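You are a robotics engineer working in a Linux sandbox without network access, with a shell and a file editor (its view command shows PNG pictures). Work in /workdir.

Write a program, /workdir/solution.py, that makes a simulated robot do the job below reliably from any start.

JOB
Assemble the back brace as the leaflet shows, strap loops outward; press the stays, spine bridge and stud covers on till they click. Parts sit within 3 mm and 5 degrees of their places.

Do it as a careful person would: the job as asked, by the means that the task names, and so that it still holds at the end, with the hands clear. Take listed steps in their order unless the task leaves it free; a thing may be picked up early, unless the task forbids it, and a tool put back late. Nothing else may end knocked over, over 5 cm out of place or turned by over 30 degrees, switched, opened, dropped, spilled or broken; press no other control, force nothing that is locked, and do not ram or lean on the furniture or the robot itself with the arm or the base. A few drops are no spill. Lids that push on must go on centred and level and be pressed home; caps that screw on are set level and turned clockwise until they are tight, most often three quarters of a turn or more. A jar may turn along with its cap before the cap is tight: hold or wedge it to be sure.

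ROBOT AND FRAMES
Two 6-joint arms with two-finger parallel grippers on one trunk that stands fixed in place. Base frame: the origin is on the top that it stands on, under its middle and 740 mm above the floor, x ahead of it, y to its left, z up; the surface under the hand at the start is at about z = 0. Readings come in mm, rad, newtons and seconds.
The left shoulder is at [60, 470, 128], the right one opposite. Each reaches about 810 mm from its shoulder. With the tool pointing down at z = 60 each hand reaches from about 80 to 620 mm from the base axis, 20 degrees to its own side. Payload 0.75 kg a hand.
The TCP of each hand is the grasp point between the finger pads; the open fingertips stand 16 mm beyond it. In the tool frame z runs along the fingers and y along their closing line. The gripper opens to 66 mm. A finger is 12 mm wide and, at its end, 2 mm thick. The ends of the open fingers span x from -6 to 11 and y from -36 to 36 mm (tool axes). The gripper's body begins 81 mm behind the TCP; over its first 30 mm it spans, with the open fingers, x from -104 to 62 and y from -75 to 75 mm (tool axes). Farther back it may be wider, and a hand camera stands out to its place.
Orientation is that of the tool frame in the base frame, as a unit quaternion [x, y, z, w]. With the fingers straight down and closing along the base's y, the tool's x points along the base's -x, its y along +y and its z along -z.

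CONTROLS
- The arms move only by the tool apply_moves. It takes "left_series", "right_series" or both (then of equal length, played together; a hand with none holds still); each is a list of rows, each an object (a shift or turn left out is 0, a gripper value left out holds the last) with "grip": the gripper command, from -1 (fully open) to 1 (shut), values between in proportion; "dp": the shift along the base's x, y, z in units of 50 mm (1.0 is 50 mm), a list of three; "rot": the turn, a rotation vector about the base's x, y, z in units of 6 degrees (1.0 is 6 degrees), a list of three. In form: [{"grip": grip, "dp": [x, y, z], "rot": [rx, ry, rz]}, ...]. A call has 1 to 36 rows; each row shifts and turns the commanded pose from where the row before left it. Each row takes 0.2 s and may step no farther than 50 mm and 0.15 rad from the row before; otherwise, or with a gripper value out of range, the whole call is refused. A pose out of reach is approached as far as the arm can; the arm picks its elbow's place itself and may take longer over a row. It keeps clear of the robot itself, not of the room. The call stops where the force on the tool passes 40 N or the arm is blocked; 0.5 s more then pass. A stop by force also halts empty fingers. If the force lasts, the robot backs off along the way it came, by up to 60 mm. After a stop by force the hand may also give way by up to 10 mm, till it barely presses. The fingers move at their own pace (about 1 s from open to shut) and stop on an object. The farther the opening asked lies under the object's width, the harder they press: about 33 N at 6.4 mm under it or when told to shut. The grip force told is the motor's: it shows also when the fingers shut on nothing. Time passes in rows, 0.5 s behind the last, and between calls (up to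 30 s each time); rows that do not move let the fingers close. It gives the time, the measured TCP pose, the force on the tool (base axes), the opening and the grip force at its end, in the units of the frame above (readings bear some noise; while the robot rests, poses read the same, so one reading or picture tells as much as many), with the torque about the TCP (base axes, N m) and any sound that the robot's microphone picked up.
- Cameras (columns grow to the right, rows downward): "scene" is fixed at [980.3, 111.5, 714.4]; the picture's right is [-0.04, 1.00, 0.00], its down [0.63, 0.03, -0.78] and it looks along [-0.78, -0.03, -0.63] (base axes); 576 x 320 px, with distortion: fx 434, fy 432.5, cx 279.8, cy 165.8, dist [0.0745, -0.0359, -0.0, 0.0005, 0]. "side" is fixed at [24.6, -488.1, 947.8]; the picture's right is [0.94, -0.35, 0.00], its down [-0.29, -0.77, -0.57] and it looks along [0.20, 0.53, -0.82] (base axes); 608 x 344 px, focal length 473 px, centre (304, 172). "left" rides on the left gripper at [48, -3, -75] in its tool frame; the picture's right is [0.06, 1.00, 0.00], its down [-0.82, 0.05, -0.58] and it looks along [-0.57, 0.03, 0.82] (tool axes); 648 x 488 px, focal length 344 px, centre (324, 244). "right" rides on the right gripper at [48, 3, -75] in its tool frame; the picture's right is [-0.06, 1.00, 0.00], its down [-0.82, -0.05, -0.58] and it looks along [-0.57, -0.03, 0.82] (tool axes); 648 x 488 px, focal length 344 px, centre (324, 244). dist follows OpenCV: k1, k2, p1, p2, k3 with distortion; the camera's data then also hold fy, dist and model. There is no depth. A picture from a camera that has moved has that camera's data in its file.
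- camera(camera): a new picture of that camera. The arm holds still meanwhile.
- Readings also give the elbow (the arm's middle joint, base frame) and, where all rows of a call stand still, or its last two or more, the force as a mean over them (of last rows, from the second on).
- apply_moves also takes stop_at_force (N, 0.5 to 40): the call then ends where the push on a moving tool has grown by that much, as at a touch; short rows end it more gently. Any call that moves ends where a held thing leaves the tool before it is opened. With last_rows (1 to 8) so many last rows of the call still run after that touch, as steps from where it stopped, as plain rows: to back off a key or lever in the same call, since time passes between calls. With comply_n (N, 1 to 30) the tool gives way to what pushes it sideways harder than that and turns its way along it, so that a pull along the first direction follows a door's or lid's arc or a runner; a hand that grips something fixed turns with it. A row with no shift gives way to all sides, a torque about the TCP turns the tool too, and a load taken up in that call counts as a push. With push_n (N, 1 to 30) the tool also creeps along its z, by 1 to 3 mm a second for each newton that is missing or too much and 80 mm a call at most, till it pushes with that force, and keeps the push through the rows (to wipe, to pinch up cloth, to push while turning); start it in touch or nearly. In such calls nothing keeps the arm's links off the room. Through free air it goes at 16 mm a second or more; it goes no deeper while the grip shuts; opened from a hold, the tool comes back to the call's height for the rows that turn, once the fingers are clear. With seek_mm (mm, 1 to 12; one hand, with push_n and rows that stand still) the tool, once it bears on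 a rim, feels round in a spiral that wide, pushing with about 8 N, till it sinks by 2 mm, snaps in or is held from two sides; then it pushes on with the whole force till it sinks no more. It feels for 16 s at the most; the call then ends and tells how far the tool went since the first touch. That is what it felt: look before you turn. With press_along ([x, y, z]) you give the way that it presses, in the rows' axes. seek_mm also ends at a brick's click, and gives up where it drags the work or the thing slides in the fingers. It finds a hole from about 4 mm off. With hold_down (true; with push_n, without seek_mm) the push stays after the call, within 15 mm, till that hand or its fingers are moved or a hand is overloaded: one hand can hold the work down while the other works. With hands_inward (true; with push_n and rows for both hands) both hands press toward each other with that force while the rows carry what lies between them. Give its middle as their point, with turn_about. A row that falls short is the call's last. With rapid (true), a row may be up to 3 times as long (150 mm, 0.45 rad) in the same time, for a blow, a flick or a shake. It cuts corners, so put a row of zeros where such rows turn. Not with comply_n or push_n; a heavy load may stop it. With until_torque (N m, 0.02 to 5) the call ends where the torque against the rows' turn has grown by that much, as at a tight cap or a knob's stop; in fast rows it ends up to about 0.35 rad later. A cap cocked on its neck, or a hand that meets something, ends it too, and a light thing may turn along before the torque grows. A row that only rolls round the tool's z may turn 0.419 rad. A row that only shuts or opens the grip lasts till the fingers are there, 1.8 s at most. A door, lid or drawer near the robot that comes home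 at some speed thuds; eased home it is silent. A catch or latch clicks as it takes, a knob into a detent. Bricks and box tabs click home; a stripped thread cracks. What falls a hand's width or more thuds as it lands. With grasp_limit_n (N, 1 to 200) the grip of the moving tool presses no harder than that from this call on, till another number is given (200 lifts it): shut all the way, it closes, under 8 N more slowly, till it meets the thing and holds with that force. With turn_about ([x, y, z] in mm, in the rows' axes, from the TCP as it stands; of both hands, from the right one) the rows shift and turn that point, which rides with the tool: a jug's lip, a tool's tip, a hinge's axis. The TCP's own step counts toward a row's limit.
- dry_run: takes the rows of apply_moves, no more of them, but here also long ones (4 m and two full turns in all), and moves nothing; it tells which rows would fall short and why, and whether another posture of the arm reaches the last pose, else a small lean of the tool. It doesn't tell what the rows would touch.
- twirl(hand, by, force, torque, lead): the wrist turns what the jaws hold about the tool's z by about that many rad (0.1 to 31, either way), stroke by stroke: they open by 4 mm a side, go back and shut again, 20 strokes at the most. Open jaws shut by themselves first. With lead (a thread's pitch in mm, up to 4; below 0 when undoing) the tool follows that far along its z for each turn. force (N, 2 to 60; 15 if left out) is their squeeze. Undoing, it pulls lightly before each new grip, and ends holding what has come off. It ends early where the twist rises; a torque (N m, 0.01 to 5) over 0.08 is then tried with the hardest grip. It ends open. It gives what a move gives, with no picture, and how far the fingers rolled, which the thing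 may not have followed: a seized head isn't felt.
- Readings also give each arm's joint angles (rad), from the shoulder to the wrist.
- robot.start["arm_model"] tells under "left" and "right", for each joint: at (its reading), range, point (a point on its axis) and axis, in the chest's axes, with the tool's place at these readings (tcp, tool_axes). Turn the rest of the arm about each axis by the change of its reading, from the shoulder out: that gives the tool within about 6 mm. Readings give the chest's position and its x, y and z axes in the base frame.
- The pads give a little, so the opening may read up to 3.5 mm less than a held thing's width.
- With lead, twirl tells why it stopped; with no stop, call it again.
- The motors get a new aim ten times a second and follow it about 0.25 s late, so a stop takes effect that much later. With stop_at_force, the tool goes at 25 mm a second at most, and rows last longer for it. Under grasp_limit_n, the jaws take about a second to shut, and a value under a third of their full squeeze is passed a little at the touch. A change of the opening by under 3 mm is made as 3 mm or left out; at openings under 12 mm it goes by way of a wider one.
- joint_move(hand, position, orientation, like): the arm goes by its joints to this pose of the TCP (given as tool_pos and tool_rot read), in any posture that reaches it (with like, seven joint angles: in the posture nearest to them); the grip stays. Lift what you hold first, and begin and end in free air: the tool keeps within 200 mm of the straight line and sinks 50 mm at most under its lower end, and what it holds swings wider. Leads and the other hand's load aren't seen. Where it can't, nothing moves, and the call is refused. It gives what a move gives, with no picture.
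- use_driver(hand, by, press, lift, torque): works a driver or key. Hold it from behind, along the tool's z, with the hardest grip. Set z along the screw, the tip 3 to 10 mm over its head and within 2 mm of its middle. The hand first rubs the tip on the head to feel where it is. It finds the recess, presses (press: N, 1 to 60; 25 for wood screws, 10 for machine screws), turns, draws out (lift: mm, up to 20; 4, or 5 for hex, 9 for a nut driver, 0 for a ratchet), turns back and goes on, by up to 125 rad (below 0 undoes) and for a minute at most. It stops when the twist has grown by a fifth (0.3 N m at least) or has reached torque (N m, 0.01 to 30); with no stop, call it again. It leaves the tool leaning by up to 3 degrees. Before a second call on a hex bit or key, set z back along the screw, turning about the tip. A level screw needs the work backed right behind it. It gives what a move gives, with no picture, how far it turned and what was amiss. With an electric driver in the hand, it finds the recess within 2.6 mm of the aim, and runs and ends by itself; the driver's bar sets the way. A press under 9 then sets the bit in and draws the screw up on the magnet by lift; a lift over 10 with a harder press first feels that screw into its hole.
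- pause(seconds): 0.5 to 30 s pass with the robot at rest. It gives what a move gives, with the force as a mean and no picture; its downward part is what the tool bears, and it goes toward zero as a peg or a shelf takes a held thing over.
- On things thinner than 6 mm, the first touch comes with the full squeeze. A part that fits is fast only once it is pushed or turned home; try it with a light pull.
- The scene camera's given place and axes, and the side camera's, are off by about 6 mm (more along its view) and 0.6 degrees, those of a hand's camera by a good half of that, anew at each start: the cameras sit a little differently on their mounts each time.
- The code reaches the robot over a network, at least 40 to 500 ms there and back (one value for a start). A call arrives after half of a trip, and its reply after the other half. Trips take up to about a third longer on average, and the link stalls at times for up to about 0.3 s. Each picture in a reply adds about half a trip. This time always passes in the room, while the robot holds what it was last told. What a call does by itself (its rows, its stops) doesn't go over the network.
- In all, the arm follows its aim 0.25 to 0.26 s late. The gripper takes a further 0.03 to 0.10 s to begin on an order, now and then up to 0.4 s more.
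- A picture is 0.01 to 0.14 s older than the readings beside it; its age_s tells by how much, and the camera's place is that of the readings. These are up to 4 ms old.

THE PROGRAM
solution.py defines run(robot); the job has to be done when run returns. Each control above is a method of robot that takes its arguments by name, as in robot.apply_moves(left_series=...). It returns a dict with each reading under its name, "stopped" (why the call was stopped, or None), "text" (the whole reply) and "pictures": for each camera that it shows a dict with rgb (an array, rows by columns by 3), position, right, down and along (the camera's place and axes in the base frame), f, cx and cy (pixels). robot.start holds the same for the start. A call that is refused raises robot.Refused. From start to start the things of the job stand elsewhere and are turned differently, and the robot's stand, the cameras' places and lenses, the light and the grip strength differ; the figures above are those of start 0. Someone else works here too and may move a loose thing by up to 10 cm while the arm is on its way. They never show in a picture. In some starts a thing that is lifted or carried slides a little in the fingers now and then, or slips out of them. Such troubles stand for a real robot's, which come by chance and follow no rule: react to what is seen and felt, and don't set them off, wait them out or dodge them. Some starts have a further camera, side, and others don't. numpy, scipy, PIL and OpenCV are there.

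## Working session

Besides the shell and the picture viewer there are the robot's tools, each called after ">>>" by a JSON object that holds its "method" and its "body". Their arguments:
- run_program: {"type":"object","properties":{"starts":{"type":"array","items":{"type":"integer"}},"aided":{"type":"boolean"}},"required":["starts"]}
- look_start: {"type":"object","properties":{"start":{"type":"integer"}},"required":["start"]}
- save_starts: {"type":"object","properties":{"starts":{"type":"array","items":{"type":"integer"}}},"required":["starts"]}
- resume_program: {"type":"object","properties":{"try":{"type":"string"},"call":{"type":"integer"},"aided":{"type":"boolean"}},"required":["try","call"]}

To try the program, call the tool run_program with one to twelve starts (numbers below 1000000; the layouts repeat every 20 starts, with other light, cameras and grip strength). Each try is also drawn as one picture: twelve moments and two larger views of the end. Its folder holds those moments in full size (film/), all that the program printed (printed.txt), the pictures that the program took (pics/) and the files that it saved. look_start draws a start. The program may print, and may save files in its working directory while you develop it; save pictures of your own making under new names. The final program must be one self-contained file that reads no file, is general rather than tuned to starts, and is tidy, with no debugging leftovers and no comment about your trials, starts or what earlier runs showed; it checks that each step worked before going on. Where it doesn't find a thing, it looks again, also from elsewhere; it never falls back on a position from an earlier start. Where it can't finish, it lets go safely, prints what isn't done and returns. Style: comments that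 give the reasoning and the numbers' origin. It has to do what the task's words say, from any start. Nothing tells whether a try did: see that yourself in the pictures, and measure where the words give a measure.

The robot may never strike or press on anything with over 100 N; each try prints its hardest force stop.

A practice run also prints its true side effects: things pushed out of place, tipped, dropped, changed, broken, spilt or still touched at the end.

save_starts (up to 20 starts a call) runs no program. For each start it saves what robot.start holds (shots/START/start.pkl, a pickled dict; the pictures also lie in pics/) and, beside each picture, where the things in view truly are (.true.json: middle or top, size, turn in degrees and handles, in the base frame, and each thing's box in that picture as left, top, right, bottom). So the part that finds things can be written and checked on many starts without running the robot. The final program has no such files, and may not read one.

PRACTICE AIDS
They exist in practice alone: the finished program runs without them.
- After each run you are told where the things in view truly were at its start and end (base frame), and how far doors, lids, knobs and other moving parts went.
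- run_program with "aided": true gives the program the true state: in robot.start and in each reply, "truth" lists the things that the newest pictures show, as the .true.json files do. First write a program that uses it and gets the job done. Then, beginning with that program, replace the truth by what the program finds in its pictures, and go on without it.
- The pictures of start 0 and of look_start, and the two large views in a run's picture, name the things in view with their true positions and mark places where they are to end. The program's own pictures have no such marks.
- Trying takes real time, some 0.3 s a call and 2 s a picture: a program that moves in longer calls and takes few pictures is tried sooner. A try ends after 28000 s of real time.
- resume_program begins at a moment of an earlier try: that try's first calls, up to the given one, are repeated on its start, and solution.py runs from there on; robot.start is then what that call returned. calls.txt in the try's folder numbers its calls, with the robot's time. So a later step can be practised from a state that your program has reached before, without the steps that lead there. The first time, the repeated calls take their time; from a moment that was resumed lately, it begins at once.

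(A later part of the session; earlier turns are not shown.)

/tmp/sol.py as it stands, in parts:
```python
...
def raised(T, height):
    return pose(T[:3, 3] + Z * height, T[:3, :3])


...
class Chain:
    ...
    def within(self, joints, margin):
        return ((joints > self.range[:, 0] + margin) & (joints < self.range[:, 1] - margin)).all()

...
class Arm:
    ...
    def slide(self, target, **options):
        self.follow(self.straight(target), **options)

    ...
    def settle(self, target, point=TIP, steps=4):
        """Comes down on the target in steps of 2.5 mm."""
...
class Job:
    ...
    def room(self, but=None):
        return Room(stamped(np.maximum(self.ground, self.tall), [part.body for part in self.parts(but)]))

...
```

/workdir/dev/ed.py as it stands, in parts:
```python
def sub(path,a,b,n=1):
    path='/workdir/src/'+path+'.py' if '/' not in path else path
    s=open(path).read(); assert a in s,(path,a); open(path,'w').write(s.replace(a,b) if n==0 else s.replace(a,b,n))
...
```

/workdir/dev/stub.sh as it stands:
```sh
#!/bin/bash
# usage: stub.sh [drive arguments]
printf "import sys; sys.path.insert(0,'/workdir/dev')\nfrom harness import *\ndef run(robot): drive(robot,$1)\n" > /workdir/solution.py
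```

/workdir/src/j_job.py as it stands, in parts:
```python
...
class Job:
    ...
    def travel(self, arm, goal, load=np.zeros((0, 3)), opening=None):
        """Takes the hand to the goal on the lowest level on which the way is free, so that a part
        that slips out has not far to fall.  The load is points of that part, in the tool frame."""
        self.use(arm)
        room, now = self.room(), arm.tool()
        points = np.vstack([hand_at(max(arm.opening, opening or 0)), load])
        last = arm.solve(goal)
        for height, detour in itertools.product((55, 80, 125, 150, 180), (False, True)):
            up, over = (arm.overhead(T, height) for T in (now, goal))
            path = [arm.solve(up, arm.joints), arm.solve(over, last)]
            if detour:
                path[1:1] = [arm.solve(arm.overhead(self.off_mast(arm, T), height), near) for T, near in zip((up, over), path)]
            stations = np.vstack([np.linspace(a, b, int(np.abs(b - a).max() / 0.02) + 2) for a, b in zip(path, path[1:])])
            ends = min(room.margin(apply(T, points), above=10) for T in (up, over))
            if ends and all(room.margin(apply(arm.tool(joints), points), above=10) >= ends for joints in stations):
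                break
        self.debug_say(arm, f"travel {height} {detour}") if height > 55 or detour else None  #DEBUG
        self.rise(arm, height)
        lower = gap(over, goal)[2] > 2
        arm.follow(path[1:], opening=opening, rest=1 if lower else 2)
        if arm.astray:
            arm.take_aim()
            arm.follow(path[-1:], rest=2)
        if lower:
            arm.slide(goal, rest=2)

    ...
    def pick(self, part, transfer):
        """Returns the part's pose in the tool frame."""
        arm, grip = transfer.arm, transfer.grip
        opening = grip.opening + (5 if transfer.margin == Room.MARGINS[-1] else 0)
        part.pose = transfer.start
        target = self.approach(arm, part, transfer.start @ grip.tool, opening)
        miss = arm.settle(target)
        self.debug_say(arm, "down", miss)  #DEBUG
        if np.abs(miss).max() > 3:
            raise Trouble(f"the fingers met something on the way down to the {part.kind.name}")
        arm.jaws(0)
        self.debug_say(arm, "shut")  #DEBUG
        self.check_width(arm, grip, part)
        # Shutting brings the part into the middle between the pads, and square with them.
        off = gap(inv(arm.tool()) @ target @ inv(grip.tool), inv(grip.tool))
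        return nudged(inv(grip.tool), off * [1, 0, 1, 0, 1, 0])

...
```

```bash
cd /workdir; cat src/c_parts.py src/h_find.py
```

```text
# ----------------------------------------------------------------------------------------------
# The kit.  Sizes were measured in close pictures of the hand cameras.  The world frame has its
# origin on the table under the panel's post, with x along the spine toward the panel's longer end.
# ----------------------------------------------------------------------------------------------

BOARD_TOP, RAIL_TOP, PANEL_TOP = 9.0, 17.0, 13.0
BEVEL = 0.45  # by so much the edges that are seen lie inside the faces that touch
BOARD = rectangle(-195, 125, -392, 392)
STUD_X, STUD_Y, STUD_HEIGHT = 60.0, 90.0, 26.0
POST_HEIGHT, POCKET_HEIGHT = 17.0, 5.5
PIN_X, PIN_TOP = 31.0, 14.2
STAY_HEIGHT, CARRIER_HEIGHT, COVER_HEIGHT = 8.0, 5.0, 14.0
VENTS = np.array([[16.0 * i, y] for y in (-32, 32) for i in range(-3, 4)])
POCKETS = {168: 16.0, 128: 48.0}  # a stay's length, and how far off the spine it belongs


def mirrored(half, radii):
    return rounded(half + [(x, -y) for x, y in half[::-1]], radii + radii[::-1])


PANEL_OUTLINE = mirrored([(-98, -39.5), (-82, -112), (78, -112), (112.4, -33.7)], [30, 16, 16, 30])


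def panel_shape():
    shape = Shape()
    shape.rim(PANEL_OUTLINE, PANEL_TOP - BEVEL, GREY, crease=BRIGHT)
    for x, y in VENTS:
        shape.rim(circle(2.83, x, y, 12), PANEL_TOP - BEVEL, WHITE, hole=True)
    for x, y in itertools.product((-STUD_X, STUD_X), (-STUD_Y, STUD_Y)):
        shape.prism(circle(4, x, y, 12), PANEL_TOP, PANEL_TOP + STUD_HEIGHT, None)
    shape.prism(rectangle(-4, 4, -4, 4), PANEL_TOP, PANEL_TOP + POST_HEIGHT, None)
    return shape.finish()


def jig_shape():
    """What else a finger could land on: the board, its rails and stops, the panel and its pockets."""
    shape = Shape()
    shape.prism(BOARD, 0, BOARD_TOP, None)
    shape.prism(PANEL_OUTLINE, 0, PANEL_TOP, None)
    for side in (-1, 1):
        for x in (25 - 45, 25 + 45) if side > 0 else (25 - 58, 25 + 58):
            shape.prism(rectangle(x - 4, x + 4, side * 146, side * 380), 0, RAIL_TOP, None)
        shape.prism(rectangle(-175, -135, side * 34, side * 42), 0, RAIL_TOP, None)
        shape.prism(rectangle(7 + side * 105, 7 + side * 114, -25, 25), 0, PANEL_TOP + 1, None)
        for x in (-50, 45):
            shape.prism(rectangle(x - 13, x + 13, side * 112, side * 121), 0, PANEL_TOP + 1, None)
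        for (length, y), end in itertools.product(POCKETS.items(), (-1, 1)):
            for start, left, right in ((-14, -10, -8), (-14, 8, 10), (1, -10, 10)):
                wall = rectangle(end * (length / 2 + start), end * (length / 2 + 3), side * y + left, side * y + right)
                shape.prism(wall, 0, PANEL_TOP + POCKET_HEIGHT, None)
    return shape


def stay_shape(length):
    """A white bar with its edges rounded by 1.8 mm; its lit top ends halfway round them."""
    shape = Shape()
    rings = [(0, 0)] + [(STAY_HEIGHT - 1.8 * (1 - np.sin(a)), 1.8 * (1 - np.cos(a))) for a in np.linspace(0, np.pi / 2, 4)]
    shape.loft([(z, rectangle(inset - length / 2, length / 2 - inset, inset - 7, 7 - inset)) for z, inset in rings],
               WHITE, upright=False, foot=False)
    shape.rim(rectangle(0.4 - length / 2, length / 2 - 0.4, -6.6, 6.6), STAY_HEIGHT - 0.6, UNSEEN, crease=BRIGHT)
    return shape.finish(swell=0.3)


def bridge_shape():
    shape = Shape()
    shape.prism(mirrored([(-57.9, -11.9), (-4.2, -17.9), (4.2, -17.9), (57.9, -11.9)], [6, 0, 0, 6]),
                BEVEL, 9 - BEVEL, PURPLE)
    shape.rim(rectangle(-4.4, 4.4, -4.4, 4.4), 9 - BEVEL, BRIGHT, hole=True)
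    return shape.finish(swell=0.1)


def carrier_shape():
    """The strap loop is on the +y side."""
    shape, top = Shape(), CARRIER_HEIGHT - 0.3
    shape.prism(rectangle(-72.9, 72.9, -17.85, 17.85), BEVEL, top, DARK, crease=BRIGHT)
    shape.prism(rectangle(-26, 26, 28.05, 33.9), 1.05, 4.3, DARK)
    for end in (-1, 1):
        shape.rim(circle(4.5, end * STUD_X, 0, 16), top, EITHER, crease=BRIGHT, hole=True)
        shape.prism(rectangle(*sorted((end * 26, end * 31.9)), 17.85, 33.9), 1.05, 4.3, DARK)
    for x in (-PIN_X, 0, PIN_X):
        shape.prism(circle(2.9, x, 0, 12), top, PIN_TOP - 1, None)
        shape.rim(circle(2.3, x, 0, 12), PIN_TOP - 0.1, BRIGHT)
    return shape.finish(swell=0.1)


def pulley_shape():
    """Two thin flanges with the groove between them."""
    shape = Shape()
    for z in (0, 7.1):
        shape.prism(circle(11, corners=32), z, z + 0.8, ORANGE, upright=False)
    shape.prism(circle(8.5), 0.1, 7.8, None)
    shape.rim(circle(3.76, corners=16), 7.9, BRIGHT, hole=True)
    return shape.finish(swell=0.1)


def cover_shape():
    """A roof over the pulleys between two blocks."""
    shape, top = Shape(), COVER_HEIGHT - BEVEL
    shape.prism(rectangle(-47, 47, -17.8, 17.8), 10.25, top, PURPLE)
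    for end in (-1, 1):
        shape.prism(rectangle(*sorted((end * 47, end * 72.8)), -17.8, 17.8), BEVEL, top, PURPLE)
        shape.rim(circle(4.5, end * STUD_X, 0, 16), top, BRIGHT, hole=True)
    return shape.finish(swell=0.1)


def cap_shape(upside_down=False):
    shape, rings = Shape(), [(0.2, 8.9), (9.1, 8.9), (11.25, 7)]
    if upside_down:
        rings = [(11.5 - z, radius) for z, radius in rings[::-1]]
        shape.rim(circle(4.5, corners=16), rings[-1][0], BRIGHT, hole=True)
    shape.loft([(z, circle(radius, corners=32)) for z, radius in rings], DARK, crease=EITHER)
    return shape.finish(swell=0.1)


class Kind:
    """size: length, width and height of the plain body.  tint: its colour.  turns: how often it
    looks the same in a full turn (0 if round).  grips: where the fingers may take it, as x and
    the width there.  depths: how far above its underside the fingertips may be, the best first.
    entry: how far above its place it first meets pocket, post, stud or pin."""

    def __init__(self, name, shape, size, tint, turns, grips, depths, entry, clicks):
        self.name, self.shape, self.size, self.tint, self.turns = name, shape, size, tint, turns
        self.grips, self.depths, self.entry, self.clicks = grips, depths, entry, clicks
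        self.upright, self.stances, self.turned = self, [self], None

    def tumbled(self, shape, size, turns, depth):
        """The same part lying so that a quarter turn about y makes it lie as this kind does."""
        kind = Kind(self.name, shape, size, self.tint, turns, self.grips, (depth,), 0, False)
        kind.upright, kind.stances, kind.turned = self.upright, self.stances, self
        self.stances.append(kind)
        return kind

    def alike(self, T):
        """The poses in which it looks as it does at T."""
        count = self.turns or 24
        return [T @ level(0, 0, 0, 2 * np.pi * i / count) for i in range(count)]

    def misfit(self, T, place):
        """How far the worst corner of the underside lies beside and above where it belongs."""
        off = inv(place) @ T
        off = off @ level(0, 0, 0, wrap(yaw_of(off), 2 * np.pi / self.turns) - yaw_of(off) if self.turns else -yaw_of(off))
        corners = np.c_[rectangle(-0.5, 0.5, -0.5, 0.5) * self.size[:2], np.zeros(4)]
        shifts = apply(off, corners) - corners
        return np.hypot(*shifts[:, :2].T).max(), shifts[:, 2].max()


def grips_along(offsets, width):
    return [(x, width) for offset in offsets for x in {offset, -offset}]


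PANEL, JIG = panel_shape(), jig_shape()
LONG_STAY = Kind("long stay", stay_shape(168), (168, 14, 8), WHITE, 2, grips_along((0, 22, 36), 14), (2.5,), POCKET_HEIGHT, True)
SHORT_STAY = Kind("short stay", stay_shape(128), (128, 14, 8), WHITE, 2, grips_along((0, 15, 30), 14), (2.5,), POCKET_HEIGHT, True)
BRIDGE = Kind("spine bridge", bridge_shape(), (115, 31, 9), PURPLE, 2, [(0, 36)], (2.5,), POST_HEIGHT - STAY_HEIGHT, True)
CARRIER = Kind("pulley carrier", carrier_shape(), (146, 36, CARRIER_HEIGHT), DARK, 1, grips_along((42, 50), 36), (-1.0, 1.5), STUD_HEIGHT, False)
PULLEY = Kind("pulley", pulley_shape(), (22, 22, 8), ORANGE, 0, [(0, 22)], (2.0, 4.0), PIN_TOP - CARRIER_HEIGHT, False)
COVER = Kind("pulley cover", cover_shape(), (146, 36, COVER_HEIGHT), PURPLE, 2, grips_along((0, 25, 53), 36), (5.0, 8.5), STUD_HEIGHT - CARRIER_HEIGHT, False)
CAP = Kind("stud cover", cap_shape(), (18, 18, 11.5), DARK, 0, [(0, 18)], (3.0,), STUD_HEIGHT - CARRIER_HEIGHT - COVER_HEIGHT, True)

# The small round parts do not always lie as they go on.
CAP_ON_SIDE = CAP.tumbled(cap_shape(upside_down=True).on_side(), (11.5, 18, 18), 1, 3.5)
CAP_UPSIDE_DOWN = CAP_ON_SIDE.tumbled(cap_shape(upside_down=True), CAP.size, 0, 2.0)
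PULLEY_ON_EDGE = PULLEY.tumbled(PULLEY.shape.on_side(), (8, 22, 22), 2, 6.0)

# The leaflet's steps in their order.  Each part lies on the one before.  A carrier's loop points away from the spine.
SIDES = (1, -1)
STEPS = ([(LONG_STAY, level(0, side * POCKETS[168], PANEL_TOP)) for side in SIDES]
         + [(SHORT_STAY, level(0, side * POCKETS[128], PANEL_TOP)) for side in SIDES]
         + [(BRIDGE, level(0, 0, PANEL_TOP + STAY_HEIGHT, np.pi / 2))]
         + [(CARRIER, level(0, side * STUD_Y, PANEL_TOP, (1 - side) * np.pi / 2)) for side in SIDES]
         + [(PULLEY, level(x, side * STUD_Y, PANEL_TOP + CARRIER_HEIGHT)) for side in SIDES for x in (PIN_X, 0, -PIN_X)]
         + [(COVER, level(0, side * STUD_Y, PANEL_TOP + CARRIER_HEIGHT)) for side in SIDES]
         + [(CAP, level(x, side * STUD_Y, PANEL_TOP + CARRIER_HEIGHT + COVER_HEIGHT)) for side in SIDES for x in (STUD_X, -STUD_X)])


class Part:
    def __init__(self, kind, T):
        self.kind, self.pose = kind, T

    @property
    def body(self):
        return self.kind.shape, self.pose

    @property
    def top(self):
        return self.pose[2, 3] + self.kind.size[2]
# ----------------------------------------------------------------------------------------------
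# Finding things that may lie anywhere.
# ----------------------------------------------------------------------------------------------

def dark_spots(view):
    """Where small round spots lie at the panel's height that hold less blue than their surroundings."""
    blue = np.log(view.smooth[..., 2] + 8)
    spots = []
    for size in (1.6, 2.6, 4.2):  # px; a vent is 5 to 16 px wide from 400 to 120 mm
        inner = cv2.GaussianBlur(blue, (0, 0), size * 0.6)
        ring = np.rint(circle(2.6 * size, corners=10)).astype(int)
        depth = np.min([np.roll(inner, (y, x), (0, 1)) for x, y in ring], 0) - inner
        rows, columns = np.nonzero((depth > 0.08) & (depth == cv2.dilate(depth, np.ones((7, 7)))) & view.free)
        spots += [(depth[r, c], c, r) for r, c in zip(rows, columns)]
    found = []
    for _, column, row in sorted(spots, reverse=True):
        point = view.on_plane([column, row], PANEL_TOP)
        if np.linalg.norm(point - view.camera[:3, 3]) < 520 and all(np.hypot(*(point[:2] - p)) > 6 for p in found):
            found.append(point[:2])
    return np.array(found[:120]).reshape(-1, 2)


def similarity(model, seen):
    """Factor and origin that take points, given as complex numbers, onto others."""
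    centred = model - model.mean()
    factor = np.vdot(centred, seen) / np.vdot(centred, centred)
    return factor, seen.mean() - factor * model.mean()


def panel_guesses(view):
    """Camera poses in the world frame under which the panel's two rows of vents meet such spots."""
    spots = dark_spots(view) @ [1, 1j]
    vents = VENTS @ [1, 1j]
    ranked = {}
    for a, b in itertools.permutations(spots, 2):
        if abs(abs(b - a) / 32 - 1) > 0.14:  # a tilt of some degrees changes the scale so much
            continue
        for first in vents[:5]:
            scale, centre = (b - a) / 32, a - first * (b - a) / 32
            for limit in (6, 4, 3):
                distance = np.abs(spots - (centre + scale * vents)[:, None])
                met = distance.min(1) < limit
                if met.sum() < 6:
                    break
                scale, centre = similarity(vents[met], spots[distance.argmin(1)[met]])
            else:
                if min(met[:7].sum(), met[7:].sum()) >= 2:
                    key = (round(centre.real / 8), round(centre.imag / 8), round(np.angle(scale) / 0.3))
                    ranked[key] = met.sum(), VENTS[met], spots[distance.argmin(1)[met]]
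    guesses = []
    for _, model, seen in sorted(ranked.values(), key=lambda entry: -entry[0])[:5]:
        pixels = view.project(np.c_[seen.real, seen.imag, np.full(len(seen), PANEL_TOP)])
        lens = np.array([[view.f, 0, view.centre[0]], [0, view.f, view.centre[1]], [0, 0, 1]])
        for sign in (1, -1):  # the vents look the same from either end
            points = np.c_[sign * model, np.full(len(model), PANEL_TOP)]
            scale, centre = similarity(sign * model @ [1, 1j], seen)
            rough = inv(view.camera) @ level(centre.real, centre.imag, 0, np.angle(scale))
            turn, shift = cv2.solvePnPRefineLM(points, pixels, lens, None, rotvec(rough[:3, :3]), rough[:3, 3].copy())
            guesses.append(inv(pose(shift.ravel(), rot(turn))))
    return guesses


def find_panel(view):
    """The panel's fit in a view of an arm that is not yet calibrated, and the camera's pose."""
    best = None
    for camera in panel_guesses(view):
        if np.linalg.norm(camera[2, :3] - view.camera[2, :3]) > 12 * DEG:
            continue
        fit, camera = view.arm.sight(view, guess=(camera, spread(1, 1, 4, 1.5, 1.5, 1)))
        if fit.seen > 120 and fit.support > 0.65 and (best is None or fit.support > best[0].support):
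            best = fit, camera
    return best


ALIKE = np.array([9, 9, 2, 0.04, 0.04, 9])  # poses that differ by less lead a fit to the same end
CELL = 2.0  # mm; the thinnest part is seven cells wide


def seen_from_above(views, z):
    """The views laid onto the plane at that height, each cell from the view that is most nearly
    above it: the cells' places, their colours' logarithms, and that view's number (or -1)."""
    points = np.stack(np.meshgrid(*(np.arange(0, n, CELL) for n in MAP_CELLS), z, indexing="ij"), -1)[:, :, 0]
    points[..., :2] += MAP_CORNER
    steepest, source = np.full(points.shape[:2], 0.45), np.full(points.shape[:2], -1)
    colours = np.full(points.shape, 150, np.float32)
    for number, view in enumerate(views):
        pixels, sight = view.project(points), unit(points - view.camera[:3, 3])
        better = view.shows(pixels) & (sight @ view.camera[:3, 2] > 0.3) & (-sight[..., 2] > steepest)
        colours[better], steepest[better], source[better] = view.colours(pixels)[better], -sight[better, 2], number
    return points, np.log(colours + 8), source


def tinted(logs, tint):
    """Measures in which each colour stands out from board, table and panel.  They are differences
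    of logarithms, so that the light's strength and cast only add a constant."""
    red, green, blue = np.moveaxis(logs, -1, 0)
    return {PURPLE: (red + blue) / 2 - green, ORANGE: red - blue, WHITE: 2 * blue - red,
            DARK: -logs.max(-1) - np.maximum(red - green, 0)}[tint]


def coloured(views, part):
    """Whether the part's top has its colour, since mere edges may be those of what lies under its
    place.  Parts stand out from a picture's median by 0.3 to 1.4."""
    ring = apply(part.pose, np.c_[circle(0.36) * part.kind.size[:2], np.full(24, part.kind.size[2])])
    values = []
    for view in views:
        pixels = view.project(ring)
        usual = np.median(tinted(np.log(view.smooth[::8, ::8] + 8), part.kind.tint)[view.free[::8, ::8]])
        values += list(tinted(np.log(view.colours(pixels) + 8), part.kind.tint)[view.shows(pixels)] - usual)
    return bool(values) and np.median(values) > 0.2


def find_basket(views):
    """A rectangle round the green basket at the height of its rim, or None.  Its far end is seldom
    in the views, so it is taken to reach 50 mm farther than it is seen."""
    points, logs, _ = seen_from_above(views, BASKET_HEIGHT)
    green = (tinted(logs, PURPLE) < -0.45).astype(np.uint8)  # the basket has about -0.9, the table -0.15
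    green = cv2.morphologyEx(green, cv2.MORPH_OPEN, np.ones((2, 2), np.uint8))
    count, labels, stats, _ = cv2.connectedComponentsWithStats(cv2.dilate(green, np.ones((9, 9), np.uint8)))
    if count < 2 or stats[1:, cv2.CC_STAT_AREA].max() < 1000:
        return None
    inside = points[(labels == 1 + stats[1:, cv2.CC_STAT_AREA].argmax()) & (green > 0), :2]
    (x0, y0), (x1, y1) = inside.min(0) - CELL / 2, inside.max(0) + CELL / 2
    return rectangle(x0, x1 + 50, y0, y1)


def likeness(values, kind):
    """For each cell, how well the part's outline parts its colour from that around it (the
    difference of the means over the scatter), at the best yaw; and that yaw."""
    length, width, _ = kind.size
    reach = int(np.hypot(length, width) / 2 / CELL) + 5
    x, y = np.mgrid[-reach:reach + 1, -reach:reach + 1] * CELL
    best, yaws = np.zeros_like(values), np.zeros_like(values)
    for yaw in np.arange(0, np.pi, 5 * DEG) if kind.turns else [0]:
        along, across = x * np.cos(yaw) + y * np.sin(yaw), y * np.cos(yaw) - x * np.sin(yaw)
        out = np.maximum(np.abs(along) - length / 2, np.abs(across) - width / 2) if kind.turns else np.hypot(x, y) - width / 2
        moments = []
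        for zone in (out < -1.5, (out > 2.5) & (out < 8)):
            mean, square = (cv2.filter2D(v, -1, zone.astype(np.float32) / zone.sum()) for v in (values, values ** 2))
            moments += [mean, np.maximum(square - mean ** 2, 0)]
        score = (moments[0] - moments[2]) / np.sqrt(moments[1] + moments[3] + 0.01)
        yaws[score > best] = yaw
        best = np.maximum(best, score)
    return best, yaws


def doubt(T, sigmas, pivot=None):
    """Covariance of the pose T from standard deviations along and about its own axes."""
    lever = shifting(T[:3, 3] if pivot is None else pivot, T[:3, 3]) @ np.kron(np.eye(2), T[:3, :3])
    return lever @ spread(*sigmas) @ lever.T


def fit_lying(views, kind, x, y, yaw, ground, others, shift=3.0, turn=3.0, before=None):
    """Fits a part that lies at about that place.  What it rests on gives its height and tilt better
    than a picture can; next to an edge there are several ways for it to lie, and each is tried, as
    is the pose that it had before.  A tilted pose is freer to fit by chance and has to fit better."""
    guesses = [] if before is None else [before]
    for dx, dy in ((0, 0), (4, 0), (-4, 0), (0, 4), (0, -4)):
        T = resting(kind, x + dx, y + dy, yaw, ground)
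        T[:2, 3] = x, y
        guesses = [other for other in guesses if other is not before or np.abs(gap(T, other) / ALIKE).max() > 1]
        if all(np.abs(gap(T, other) / ALIKE).max() > 1 for other in guesses):
            guesses.append(T)
    fits = []
    for T in guesses:
        free = 1 if tilt_of(T) < 0.01 else 3 if tilt_of(T) < 0.2 else 20
        sigmas = (shift, shift, 0.5 * free ** 0.5, 0.4 * free, 0.4 * free, turn)
        fit = Fit(views, kind.shape, T, doubt(T, sigmas), others)
        fits.append((fit.support - 0.03 * np.log(free) + 0.1 * (T is before), fit))
    return max(fits, key=lambda entry: entry[0])[1]


def fit_stance(views, kind, x, y, yaw, ground, others, **options):
    """Fits a part as it is thought to lie, and if that leaves doubt, in all its stances.  Of so many
    fits one may do well by chance, so it has to do clearly better.  Returns its kind and the fit."""
    flips = (0, np.pi) if kind.turns == 1 and "before" not in options else (0,)
    best = max((fit_lying(views, kind, x, y, yaw + flip, ground, others, **options) for flip in flips), key=lambda fit: fit.balance)
    fits = [(best.balance + 0.1 * best.count, kind, best)]
    if best.support < 0.9 and len(kind.stances) > 1:
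        for stance in kind.stances:
            for angle in np.arange(0, 360 / stance.turns, 30) * DEG if stance.turns else [0]:
                fit = fit_lying(views, stance, x, y, angle, ground, others, turn=10.0)
                if fit.good and fit.support > 0.65:
                    fits.append((fit.balance, stance, fit))
    return max(fits, key=lambda entry: entry[0])[1:]


def nearest(views, point):
    return sorted(views, key=lambda view: np.linalg.norm(view.camera[:3, 3] - point))[:4]


def around(parts, point):
    """The bodies that could hide something at that point."""
    return [(PANEL, np.eye(4))] + [part.body for part in parts if np.linalg.norm(part.pose[:3, 3] - point) < 150]


def covered(points, part):
    return (np.abs(apply(inv(part.pose), points)[..., :2]) < np.array(part.kind.size[:2]) / 2 + 4).all(-1)


def mistaken(part, known):
    """Whether what was taken for a part is only one of the known ones, seen again."""
    return any(other.kind.tint == part.kind.tint and covered(part.pose[:3, 3], other) and part.pose[2, 3] < other.top + 1
               and (not part.kind.upright.turns or abs(part.pose[:3, 0] @ other.pose[:3, 1]) < 0.25) for other in known)


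def find_parts(views, wanted, ground, blocked, known):
    """Finds a loose part for each of the wanted kinds, besides the known parts.  Cells that are
    blocked can hold none."""
    height = 15.0  # about the middle of the heights at which parts lie
    points, logs, source = seen_from_above(views, height)
    scores, yaws = {}, {}
    for kind in set(wanted):
        values = tinted(logs, kind.tint)
        scores[kind], yaws[kind] = likeness(values - np.median(values), kind)
        scores[kind][(source < 0) | blocked[cells(points)]] = 0

    def strike_out(part):
        on_top = covered(points, part) & (ground[cells(points)] < part.top + 1)
        for kind, score in scores.items():
            score[on_top & (kind.tint == part.kind.tint)] = 0

    for part in known:
        strike_out(part)
    wanted, parts = list(wanted), []
    for _ in range(60):
        kind = max(wanted, key=lambda kind: scores[kind].max(), default=None)
        if kind is None or scores[kind].max() < 0.8:
            break
        cell = np.unravel_index(scores[kind].argmax(), source.shape)
        point, yaw, view = points[cell], yaws[kind][cell], views[source[cell]]
        middle = resting(kind, *point[:2], yaw, ground)[2, 3] + kind.size[2] / 2
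        x, y, _ = view.on_plane(view.project(point), middle)
        stance, fit = fit_stance(nearest(views, point), kind, x, y, yaw, ground, around(known + parts, point))
        self_debug(stance, point, scores[kind].max(), fit)  #DEBUG
        scores[kind][np.linalg.norm(points - point, axis=-1) < 12] = 0
        if fit.good and not mistaken(Part(stance, fit.pose), known + parts):
            parts.append(Part(stance, fit.pose))
            wanted.remove(kind)
            strike_out(parts[-1])
    return parts


def self_debug(*a): pass  #DEBUG
```

```bash
cd /workdir; ls runs | tail -20
```

```text
023_start1
023_start10
023_start3
023_start5
024_start1
024_start11
024_start14
024_start17
024_start3
024_start5
025_start14
026_start14
027_start1
027_start11
027_start3
028_start3
029_start11
029_start2
029_start4
029_start5
```

View /workdir/start0/pics/000_scene.png

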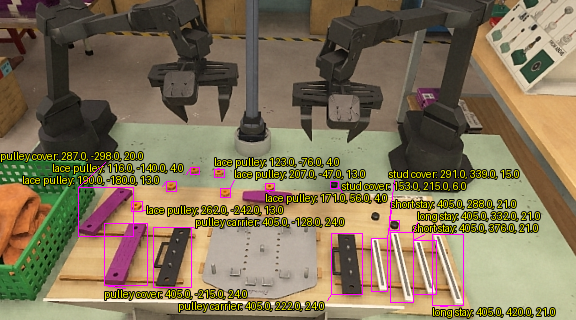

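```bash
cd /workdir/dev; cat ed.py; python - <<'E'
from ed import *
sub('j_job.py','''        miss = arm.settle(target)
        self.debug_say(arm, "down", miss)  #DEBUG
        if np.abs(miss).max() > 3:
''','''        for _ in range(3):  # now and then a joint sticks on the way down and takes the fingers aside
            miss = arm.settle(target)
            self.debug_say(arm, "down", miss)  #DEBUG
            if np.hypot(*miss[:2]) < 1.8 or miss[2] < -3:
                break
            arm.slide(raised(target, RUN_IN), shift=12.0)
        else:
            miss = arm.settle(target)
        if np.abs(miss).max() > 3:
''')
E
cd ..; sed -n '/def pick/,/return nudged/p' src/j_job.py
```

```text
def sub(path,a,b,n=1):
    path='/workdir/src/'+path+'.py' if '/' not in path else path
    s=open(path).read(); assert a in s,(path,a); open(path,'w').write(s.replace(a,b) if n==0 else s.replace(a,b,n))
def between(path,a,b,new):
    path='/workdir/src/'+path+'.py' if '/' not in path else path
    s=open(path).read(); i=s.index(a); j=s.index(b,i) if b else len(s); open(path,'w').write(s[:i]+new+s[j:])
    def pick(self, part, transfer):
        """Returns the part's pose in the tool frame."""
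        arm, grip = transfer.arm, transfer.grip
        opening = grip.opening + (5 if transfer.margin == Room.MARGINS[-1] else 0)
        part.pose = transfer.start
        target = self.approach(arm, part, transfer.start @ grip.tool, opening)
        miss = arm.settle(target)
        self.debug_say(arm, "down", miss)  #DEBUG
        if np.abs(miss).max() > 3:
            raise Trouble(f"the fingers met something on the way down to the {part.kind.name}")
        arm.jaws(0)
        self.debug_say(arm, "shut")  #DEBUG
        self.check_width(arm, grip, part)
        # Shutting brings the part into the middle between the pads, and square with them.
        off = gap(inv(arm.tool()) @ target @ inv(grip.tool), inv(grip.tool))
        return nudged(inv(grip.tool), off * [1, 0, 1, 0, 1, 0])Traceback (most recent call last):
  File "<stdin>", line 2, in <module>
  File "/workdir/dev/ed.py", line 3, in sub
    s=open(path).read(); assert a in s,(path,a); open(path,'w').write(s.replace(a,b) if n==0 else s.replace(a,b,n))
      ~~~~^^^^^^
FileNotFoundError: [Errno 2] No such file or directory: '/workdir/src/j_job.py.py'
```

```bash
cd /workdir/dev; python - <<'E'
from ed import *
sub('j_job','''        miss = arm.settle(target)
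        self.debug_say(arm, "down", miss)  #DEBUG
        if np.abs(miss).max() > 3:
''','''        for _ in range(3):  # now and then a joint sticks on the way down and takes the fingers aside
            miss = arm.settle(target)
            self.debug_say(arm, "down", miss)  #DEBUG
            if np.hypot(*miss[:2]) < 2 or miss[2] < -3:
                break
        if np.abs(miss).max() > 3:
''')
sub('j_job','''            if ends and all(room.margin''','''            within = all(arm.chain.within(joints, 0.03) for joints in path[1:-1])
            if ends and within and all(room.margin''')
E
cd ..; dev/stub.sh; cat solution.py; cat src/d_view.py | sed -n 1,190p
```

```text
import sys; sys.path.insert(0,'/workdir/dev')
from harness import *
def run(robot): drive(robot,)

# ----------------------------------------------------------------------------------------------
# Pictures: projecting shapes, and fitting their poses to the edges that are seen.
# ----------------------------------------------------------------------------------------------

class View:
    """A picture of a hand camera with the camera's pose."""

    def __init__(self, picture, camera):
        self.rgb = picture["rgb"]
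        self.smooth = cv2.GaussianBlur(self.rgb.astype(np.float32), (0, 0), 0.7)
        self.size = np.array(self.rgb.shape[1::-1])
        self.f = picture["f"]
        self.centre = np.array([picture["cx"], picture["cy"]]) - 0.5  # pixel centres are whole numbers
        self.camera = camera
        self.free = np.ones(self.rgb.shape[:2], bool)  # where the hand itself hides nothing

    def project(self, points, camera=None):
        local = apply(inv(self.camera if camera is None else camera), points)
        return local[..., :2] / np.maximum(local[..., 2:], 1.0) * self.f + self.centre

    def rays(self, pixels):
        flat = (np.asarray(pixels, float) - self.centre) / self.f
        return np.concatenate([flat, np.ones_like(flat[..., :1])], -1) @ self.camera[:3, :3].T

    def on_plane(self, pixels, z):
        rays = self.rays(pixels)
        return self.camera[:3, 3] + rays * (z - self.camera[2, 3]) / np.minimum(rays[..., 2:], -1e-3)

    def shows(self, pixels, margin=3):
        inside = ((pixels > margin) & (pixels < self.size - 1 - margin)).all(-1)
        at = np.clip(np.rint(pixels), 0, self.size - 1).astype(int)
        return inside & self.free[at[..., 1], at[..., 0]]

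    def colours(self, pixels):
        pixels = np.asarray(pixels, np.float32)
        flat = pixels.reshape(-1, pixels.shape[-2], 2)
        values = cv2.remap(self.smooth, flat, None, cv2.INTER_LINEAR, borderMode=cv2.BORDER_REPLICATE)
        return values.reshape(pixels.shape[:-1] + (3,))


def hidden(points, eye, shape, T, margin=0.0):
    """Which points lie behind the shape at pose T, taken wider by the margin."""
    points, eye = apply(inv(T), points), apply(inv(T), eye)
    result = np.zeros(len(points), bool)
    for planes in shape.solids:
        offset = planes[:, 3] - margin * np.hypot(planes[:, 0], planes[:, 1])
        first = planes[:, :3] @ eye + offset
        rate = (points - eye) @ planes[:, :3].T
        with np.errstate(divide="ignore", invalid="ignore"):
            crossing = -first / rate
        enter = np.where(rate < 0, crossing, 0).max(1)
        leave = np.where(rate >= 0, crossing, 1).min(1)
        result |= enter < np.minimum(leave, 1)
    return result


class Edges:
    """The points on the edges of a shape at pose T that a view should show."""

    def __init__(self, view, shape, T, others=(), camera=None):
        self.camera, self.f = view.camera if camera is None else camera, view.f
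        eye = self.camera[:3, 3]
        sight = unit(apply(inv(T), eye) - shape.point)
        face, other = (sight * shape.face).sum(1), (sight * shape.other).sum(1)
        # A crease counts only where the face below it is seen broadly enough to tell the two apart.
        crease = (face > 0) & (other > np.where(shape.crease == shape.mix, 0, 0.2)) & (shape.crease != UNSEEN)
        point, along, outward = apply(T, shape.point), shape.along @ T[:3, :3].T, shape.outward @ T[:3, :3].T
        pixel = view.project(point, self.camera)
        keep = crease | ((face * other < 0) & (shape.mix != UNSEEN))
        keep &= view.shows(pixel) & ((point - eye) @ self.camera[:3, 2] > 20)
        probe = point + 0.4 * outward + 0.3 * T[:3, 2]
        for body, margin in [((shape, T), 0)] + [(body, 1.2) for body in others]:
            if keep.any():
                keep[keep] = ~hidden(probe[keep], eye, *body, margin)
        normal = unit((view.project(point + 0.1 * along, self.camera) - pixel)[:, ::-1] * [1, -1])
        normal *= np.sign((normal * (view.project(point + 0.1 * outward, self.camera) - pixel)).sum(1))[:, None]
        # Points that crowd into the same few pixels would only repeat one another.
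        index, mix = np.flatnonzero(keep), np.where(crease, shape.crease, shape.mix)
        index = np.sort(index[np.unique(np.c_[np.floor(pixel / 3), np.rint(normal * 1.2), mix][index], axis=0, return_index=True)[1]])
        self.point, self.pixel, self.normal, self.mix = point[index], pixel[index], normal[index], mix[index]

    def __len__(self):
        return len(self.point)

    def search(self, view, reach):
        """How steeply each point's mix falls at each whole pixel within reach along its normal."""
        steps = np.arange(-reach - 1, reach + 2)
        line = self.pixel[:, None] + steps[:, None] * self.normal[:, None]
        tangent = (self.normal[:, ::-1] * [1, -1])[:, None]
        colours = sum(view.colours(line + side * tangent) for side in (-1.0, 0.0, 1.0)) / 3
        values = (colours * MIXES[self.mix][:, None]).sum(-1)
        slope = (values[:, :-2] - values[:, 2:]) / 2
        slope = np.where((self.mix == EITHER)[:, None], np.abs(slope), slope)
        self.steps = steps[1:-1]
        self.slope = np.where(view.shows(line[:, 1:-1], 0), slope, 0)
        # Peaks, placed between the pixels by a parabola.
        before, at, after = self.slope[:, :-2], self.slope[:, 1:-1], self.slope[:, 2:]
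        peak = (at >= before) & (at > after) & (at > 1.5) & (before != 0) & (after != 0)
        self.peak_at = self.steps[1:-1] + 0.5 * (before - after) / np.minimum(before - 2 * at + after, -1e-6)
        self.peak_height = np.where(peak, at, 0)

    def match(self, shift, width):
        """The likeliest peak for each point if it is expected `shift` pixels out: miss and weight."""
        miss = self.peak_at - shift[:, None]
        score = self.peak_height ** 0.7 * np.exp(-0.5 * (miss / (1.5 * width + 0.5)) ** 2)
        rows, best = np.arange(len(self)), score.argmax(1)
        height = self.peak_height[rows, best]
        miss = np.where(height > 0, miss[rows, best], 99.0)
        return miss, height ** 2 / (height ** 2 + 25) / (1 + (miss / width) ** 2) ** 2

    def rates(self, pivot):
        """Pixels along the normals for each mm and rad of a step about the pivot, and each mm of swell."""
        local = apply(inv(self.camera), self.point)
        depth = local[:, 2:]
        pull = np.c_[self.normal, -(self.normal * local[:, :2]).sum(1, keepdims=True) / depth] * self.f / depth
        pull = pull @ self.camera[:3, :3].T
        return np.c_[pull, np.cross(self.point - pivot, pull), self.f / depth]


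class Fit:
    """The pose of a shape that suits both the views and what was known before: a guess with its
    covariance.  others are the bodies, (shape, pose) each, that may hide it."""

    NOISE = 0.7  # px; edges are found to 0.15 px, but neighbouring points share their errors

    def __init__(self, views, shape, guess, covariance, others=()):
        self.pose, self.covariance = guess, covariance
        self.count, self.seen, self.support, self.weakest, self.balance = 0, 0, 0.0, 0.0, -np.inf
        prior = block_diag(np.linalg.inv(covariance), shape.swell ** -2)
        step = np.zeros(7)
        for number, widths in enumerate(((4, 3, 2), (2, 1.3, 1), (1, 0.7, 0.6, 0.6))):
            sets = [(view, Edges(view, shape, self.pose, others)) for view in views]
            sets = [(view, edges) for view, edges in sets if len(edges)]
            if not sets:
                return
            rates = [edges.rates(self.pose[:3, 3]) for _, edges in sets]
            blur = np.sqrt(max(((J[:, :6] @ covariance) * J[:, :6]).sum(1).mean() for J in rates))
            for view, edges in sets:
                edges.search(view, int(np.clip(3.5 * blur + 4, 6, 60)) if number == 0 else 6)
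            here, J = np.r_[gap(self.pose, guess), 0], np.vstack(rates)
            step[:6] = self.scan(sets, rates, covariance) if number == 0 and blur > 1 else 0
            for width in widths:
                matches = [edges.match(rate @ step, width * min(1, blur / 2 + 0.5) if width > 1 else width)
                           for (_, edges), rate in zip(sets, rates)]
                miss, weight = (np.concatenate(column) for column in zip(*matches))
                scaled = J.T * weight / max(self.NOISE, width / 2) ** 2
                step += np.linalg.solve(scaled @ J + prior, scaled @ miss - prior @ (here + step))
            self.pose = nudged(self.pose, step[:6])
        self.covariance = np.linalg.inv(scaled @ J + prior)[:6, :6]
        self.information = np.linalg.inv(self.covariance) - prior[:6, :6]
        self.sets, self.miss, self.weight, self.swell = sets, miss, weight, step[6]  #DEBUG
        met = np.abs(miss) < 1.2
        self.count, self.seen, self.support = len(met), int(met.sum()), met.mean()
        # Points met closely less the others; unlike the support, this does not favour a plainer shape.
        self.balance = (2 / (1 + miss ** 4) - 1).sum()
        # A bar's long sides say nothing of a shift along it, so the support is also taken for the
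        # one direction in which it is least.  The two misses that weigh most are put down to chance.
        rest = J[np.argsort((J @ np.linalg.inv(J.T @ J + prior) * J).sum(1) * ~met)[:-2]]
        self.weakest = np.linalg.eigvals(np.linalg.solve(rest.T @ rest + prior, J[met].T @ J[met] + prior)).real.min()

    @property
    def good(self):
        """Things that are there meet 0.75 to 1 of their edge points, chance meets up to 0.4."""
        return self.support > 0.5 and self.weakest > 0.25 and self.seen > 12

    def scan(self, sets, rates, covariance):
        """Tries steps all over the range of doubt, so that the fit starts at the right edges."""
        J = np.vstack(rates)[:, :6]
        root = np.linalg.cholesky(covariance)
        _, gain, axes = np.linalg.svd(J @ root / np.sqrt(len(J)), full_matrices=False)
        basis = root @ axes.T  # one standard deviation each; they move the edges by `gain` pixels
        random = np.random.default_rng(0)
        best, radius = np.zeros((1, len(gain))), np.full(len(gain), 1.3)
        for blur in np.geomspace(max(1.2, gain[0] / 4), 1.2, 3):
            trials = np.repeat(best, 1500 // len(best), 0)
            trials = np.vstack([best, trials + random.normal(size=trials.shape) * radius])
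            score = -0.004 * len(J) * (trials ** 2).sum(1)
            for (_, edges), rate in zip(sets, rates):
                near = np.exp(-0.5 * ((edges.steps[:, None, None] - edges.peak_at) / blur) ** 2)
                table = (near * edges.peak_height / (edges.peak_height + 8)).max(2)
                at = np.rint(trials @ (rate[:, :6] @ basis).T).astype(int) - edges.steps[0]
                score += table[np.clip(at, 0, len(table) - 1), np.arange(len(edges))].sum(1)
            best = trials[np.argsort(-score)[:10]]
            radius = np.minimum(radius * 0.7, blur / np.maximum(gain, 1e-6))
        return basis @ best[0]
```

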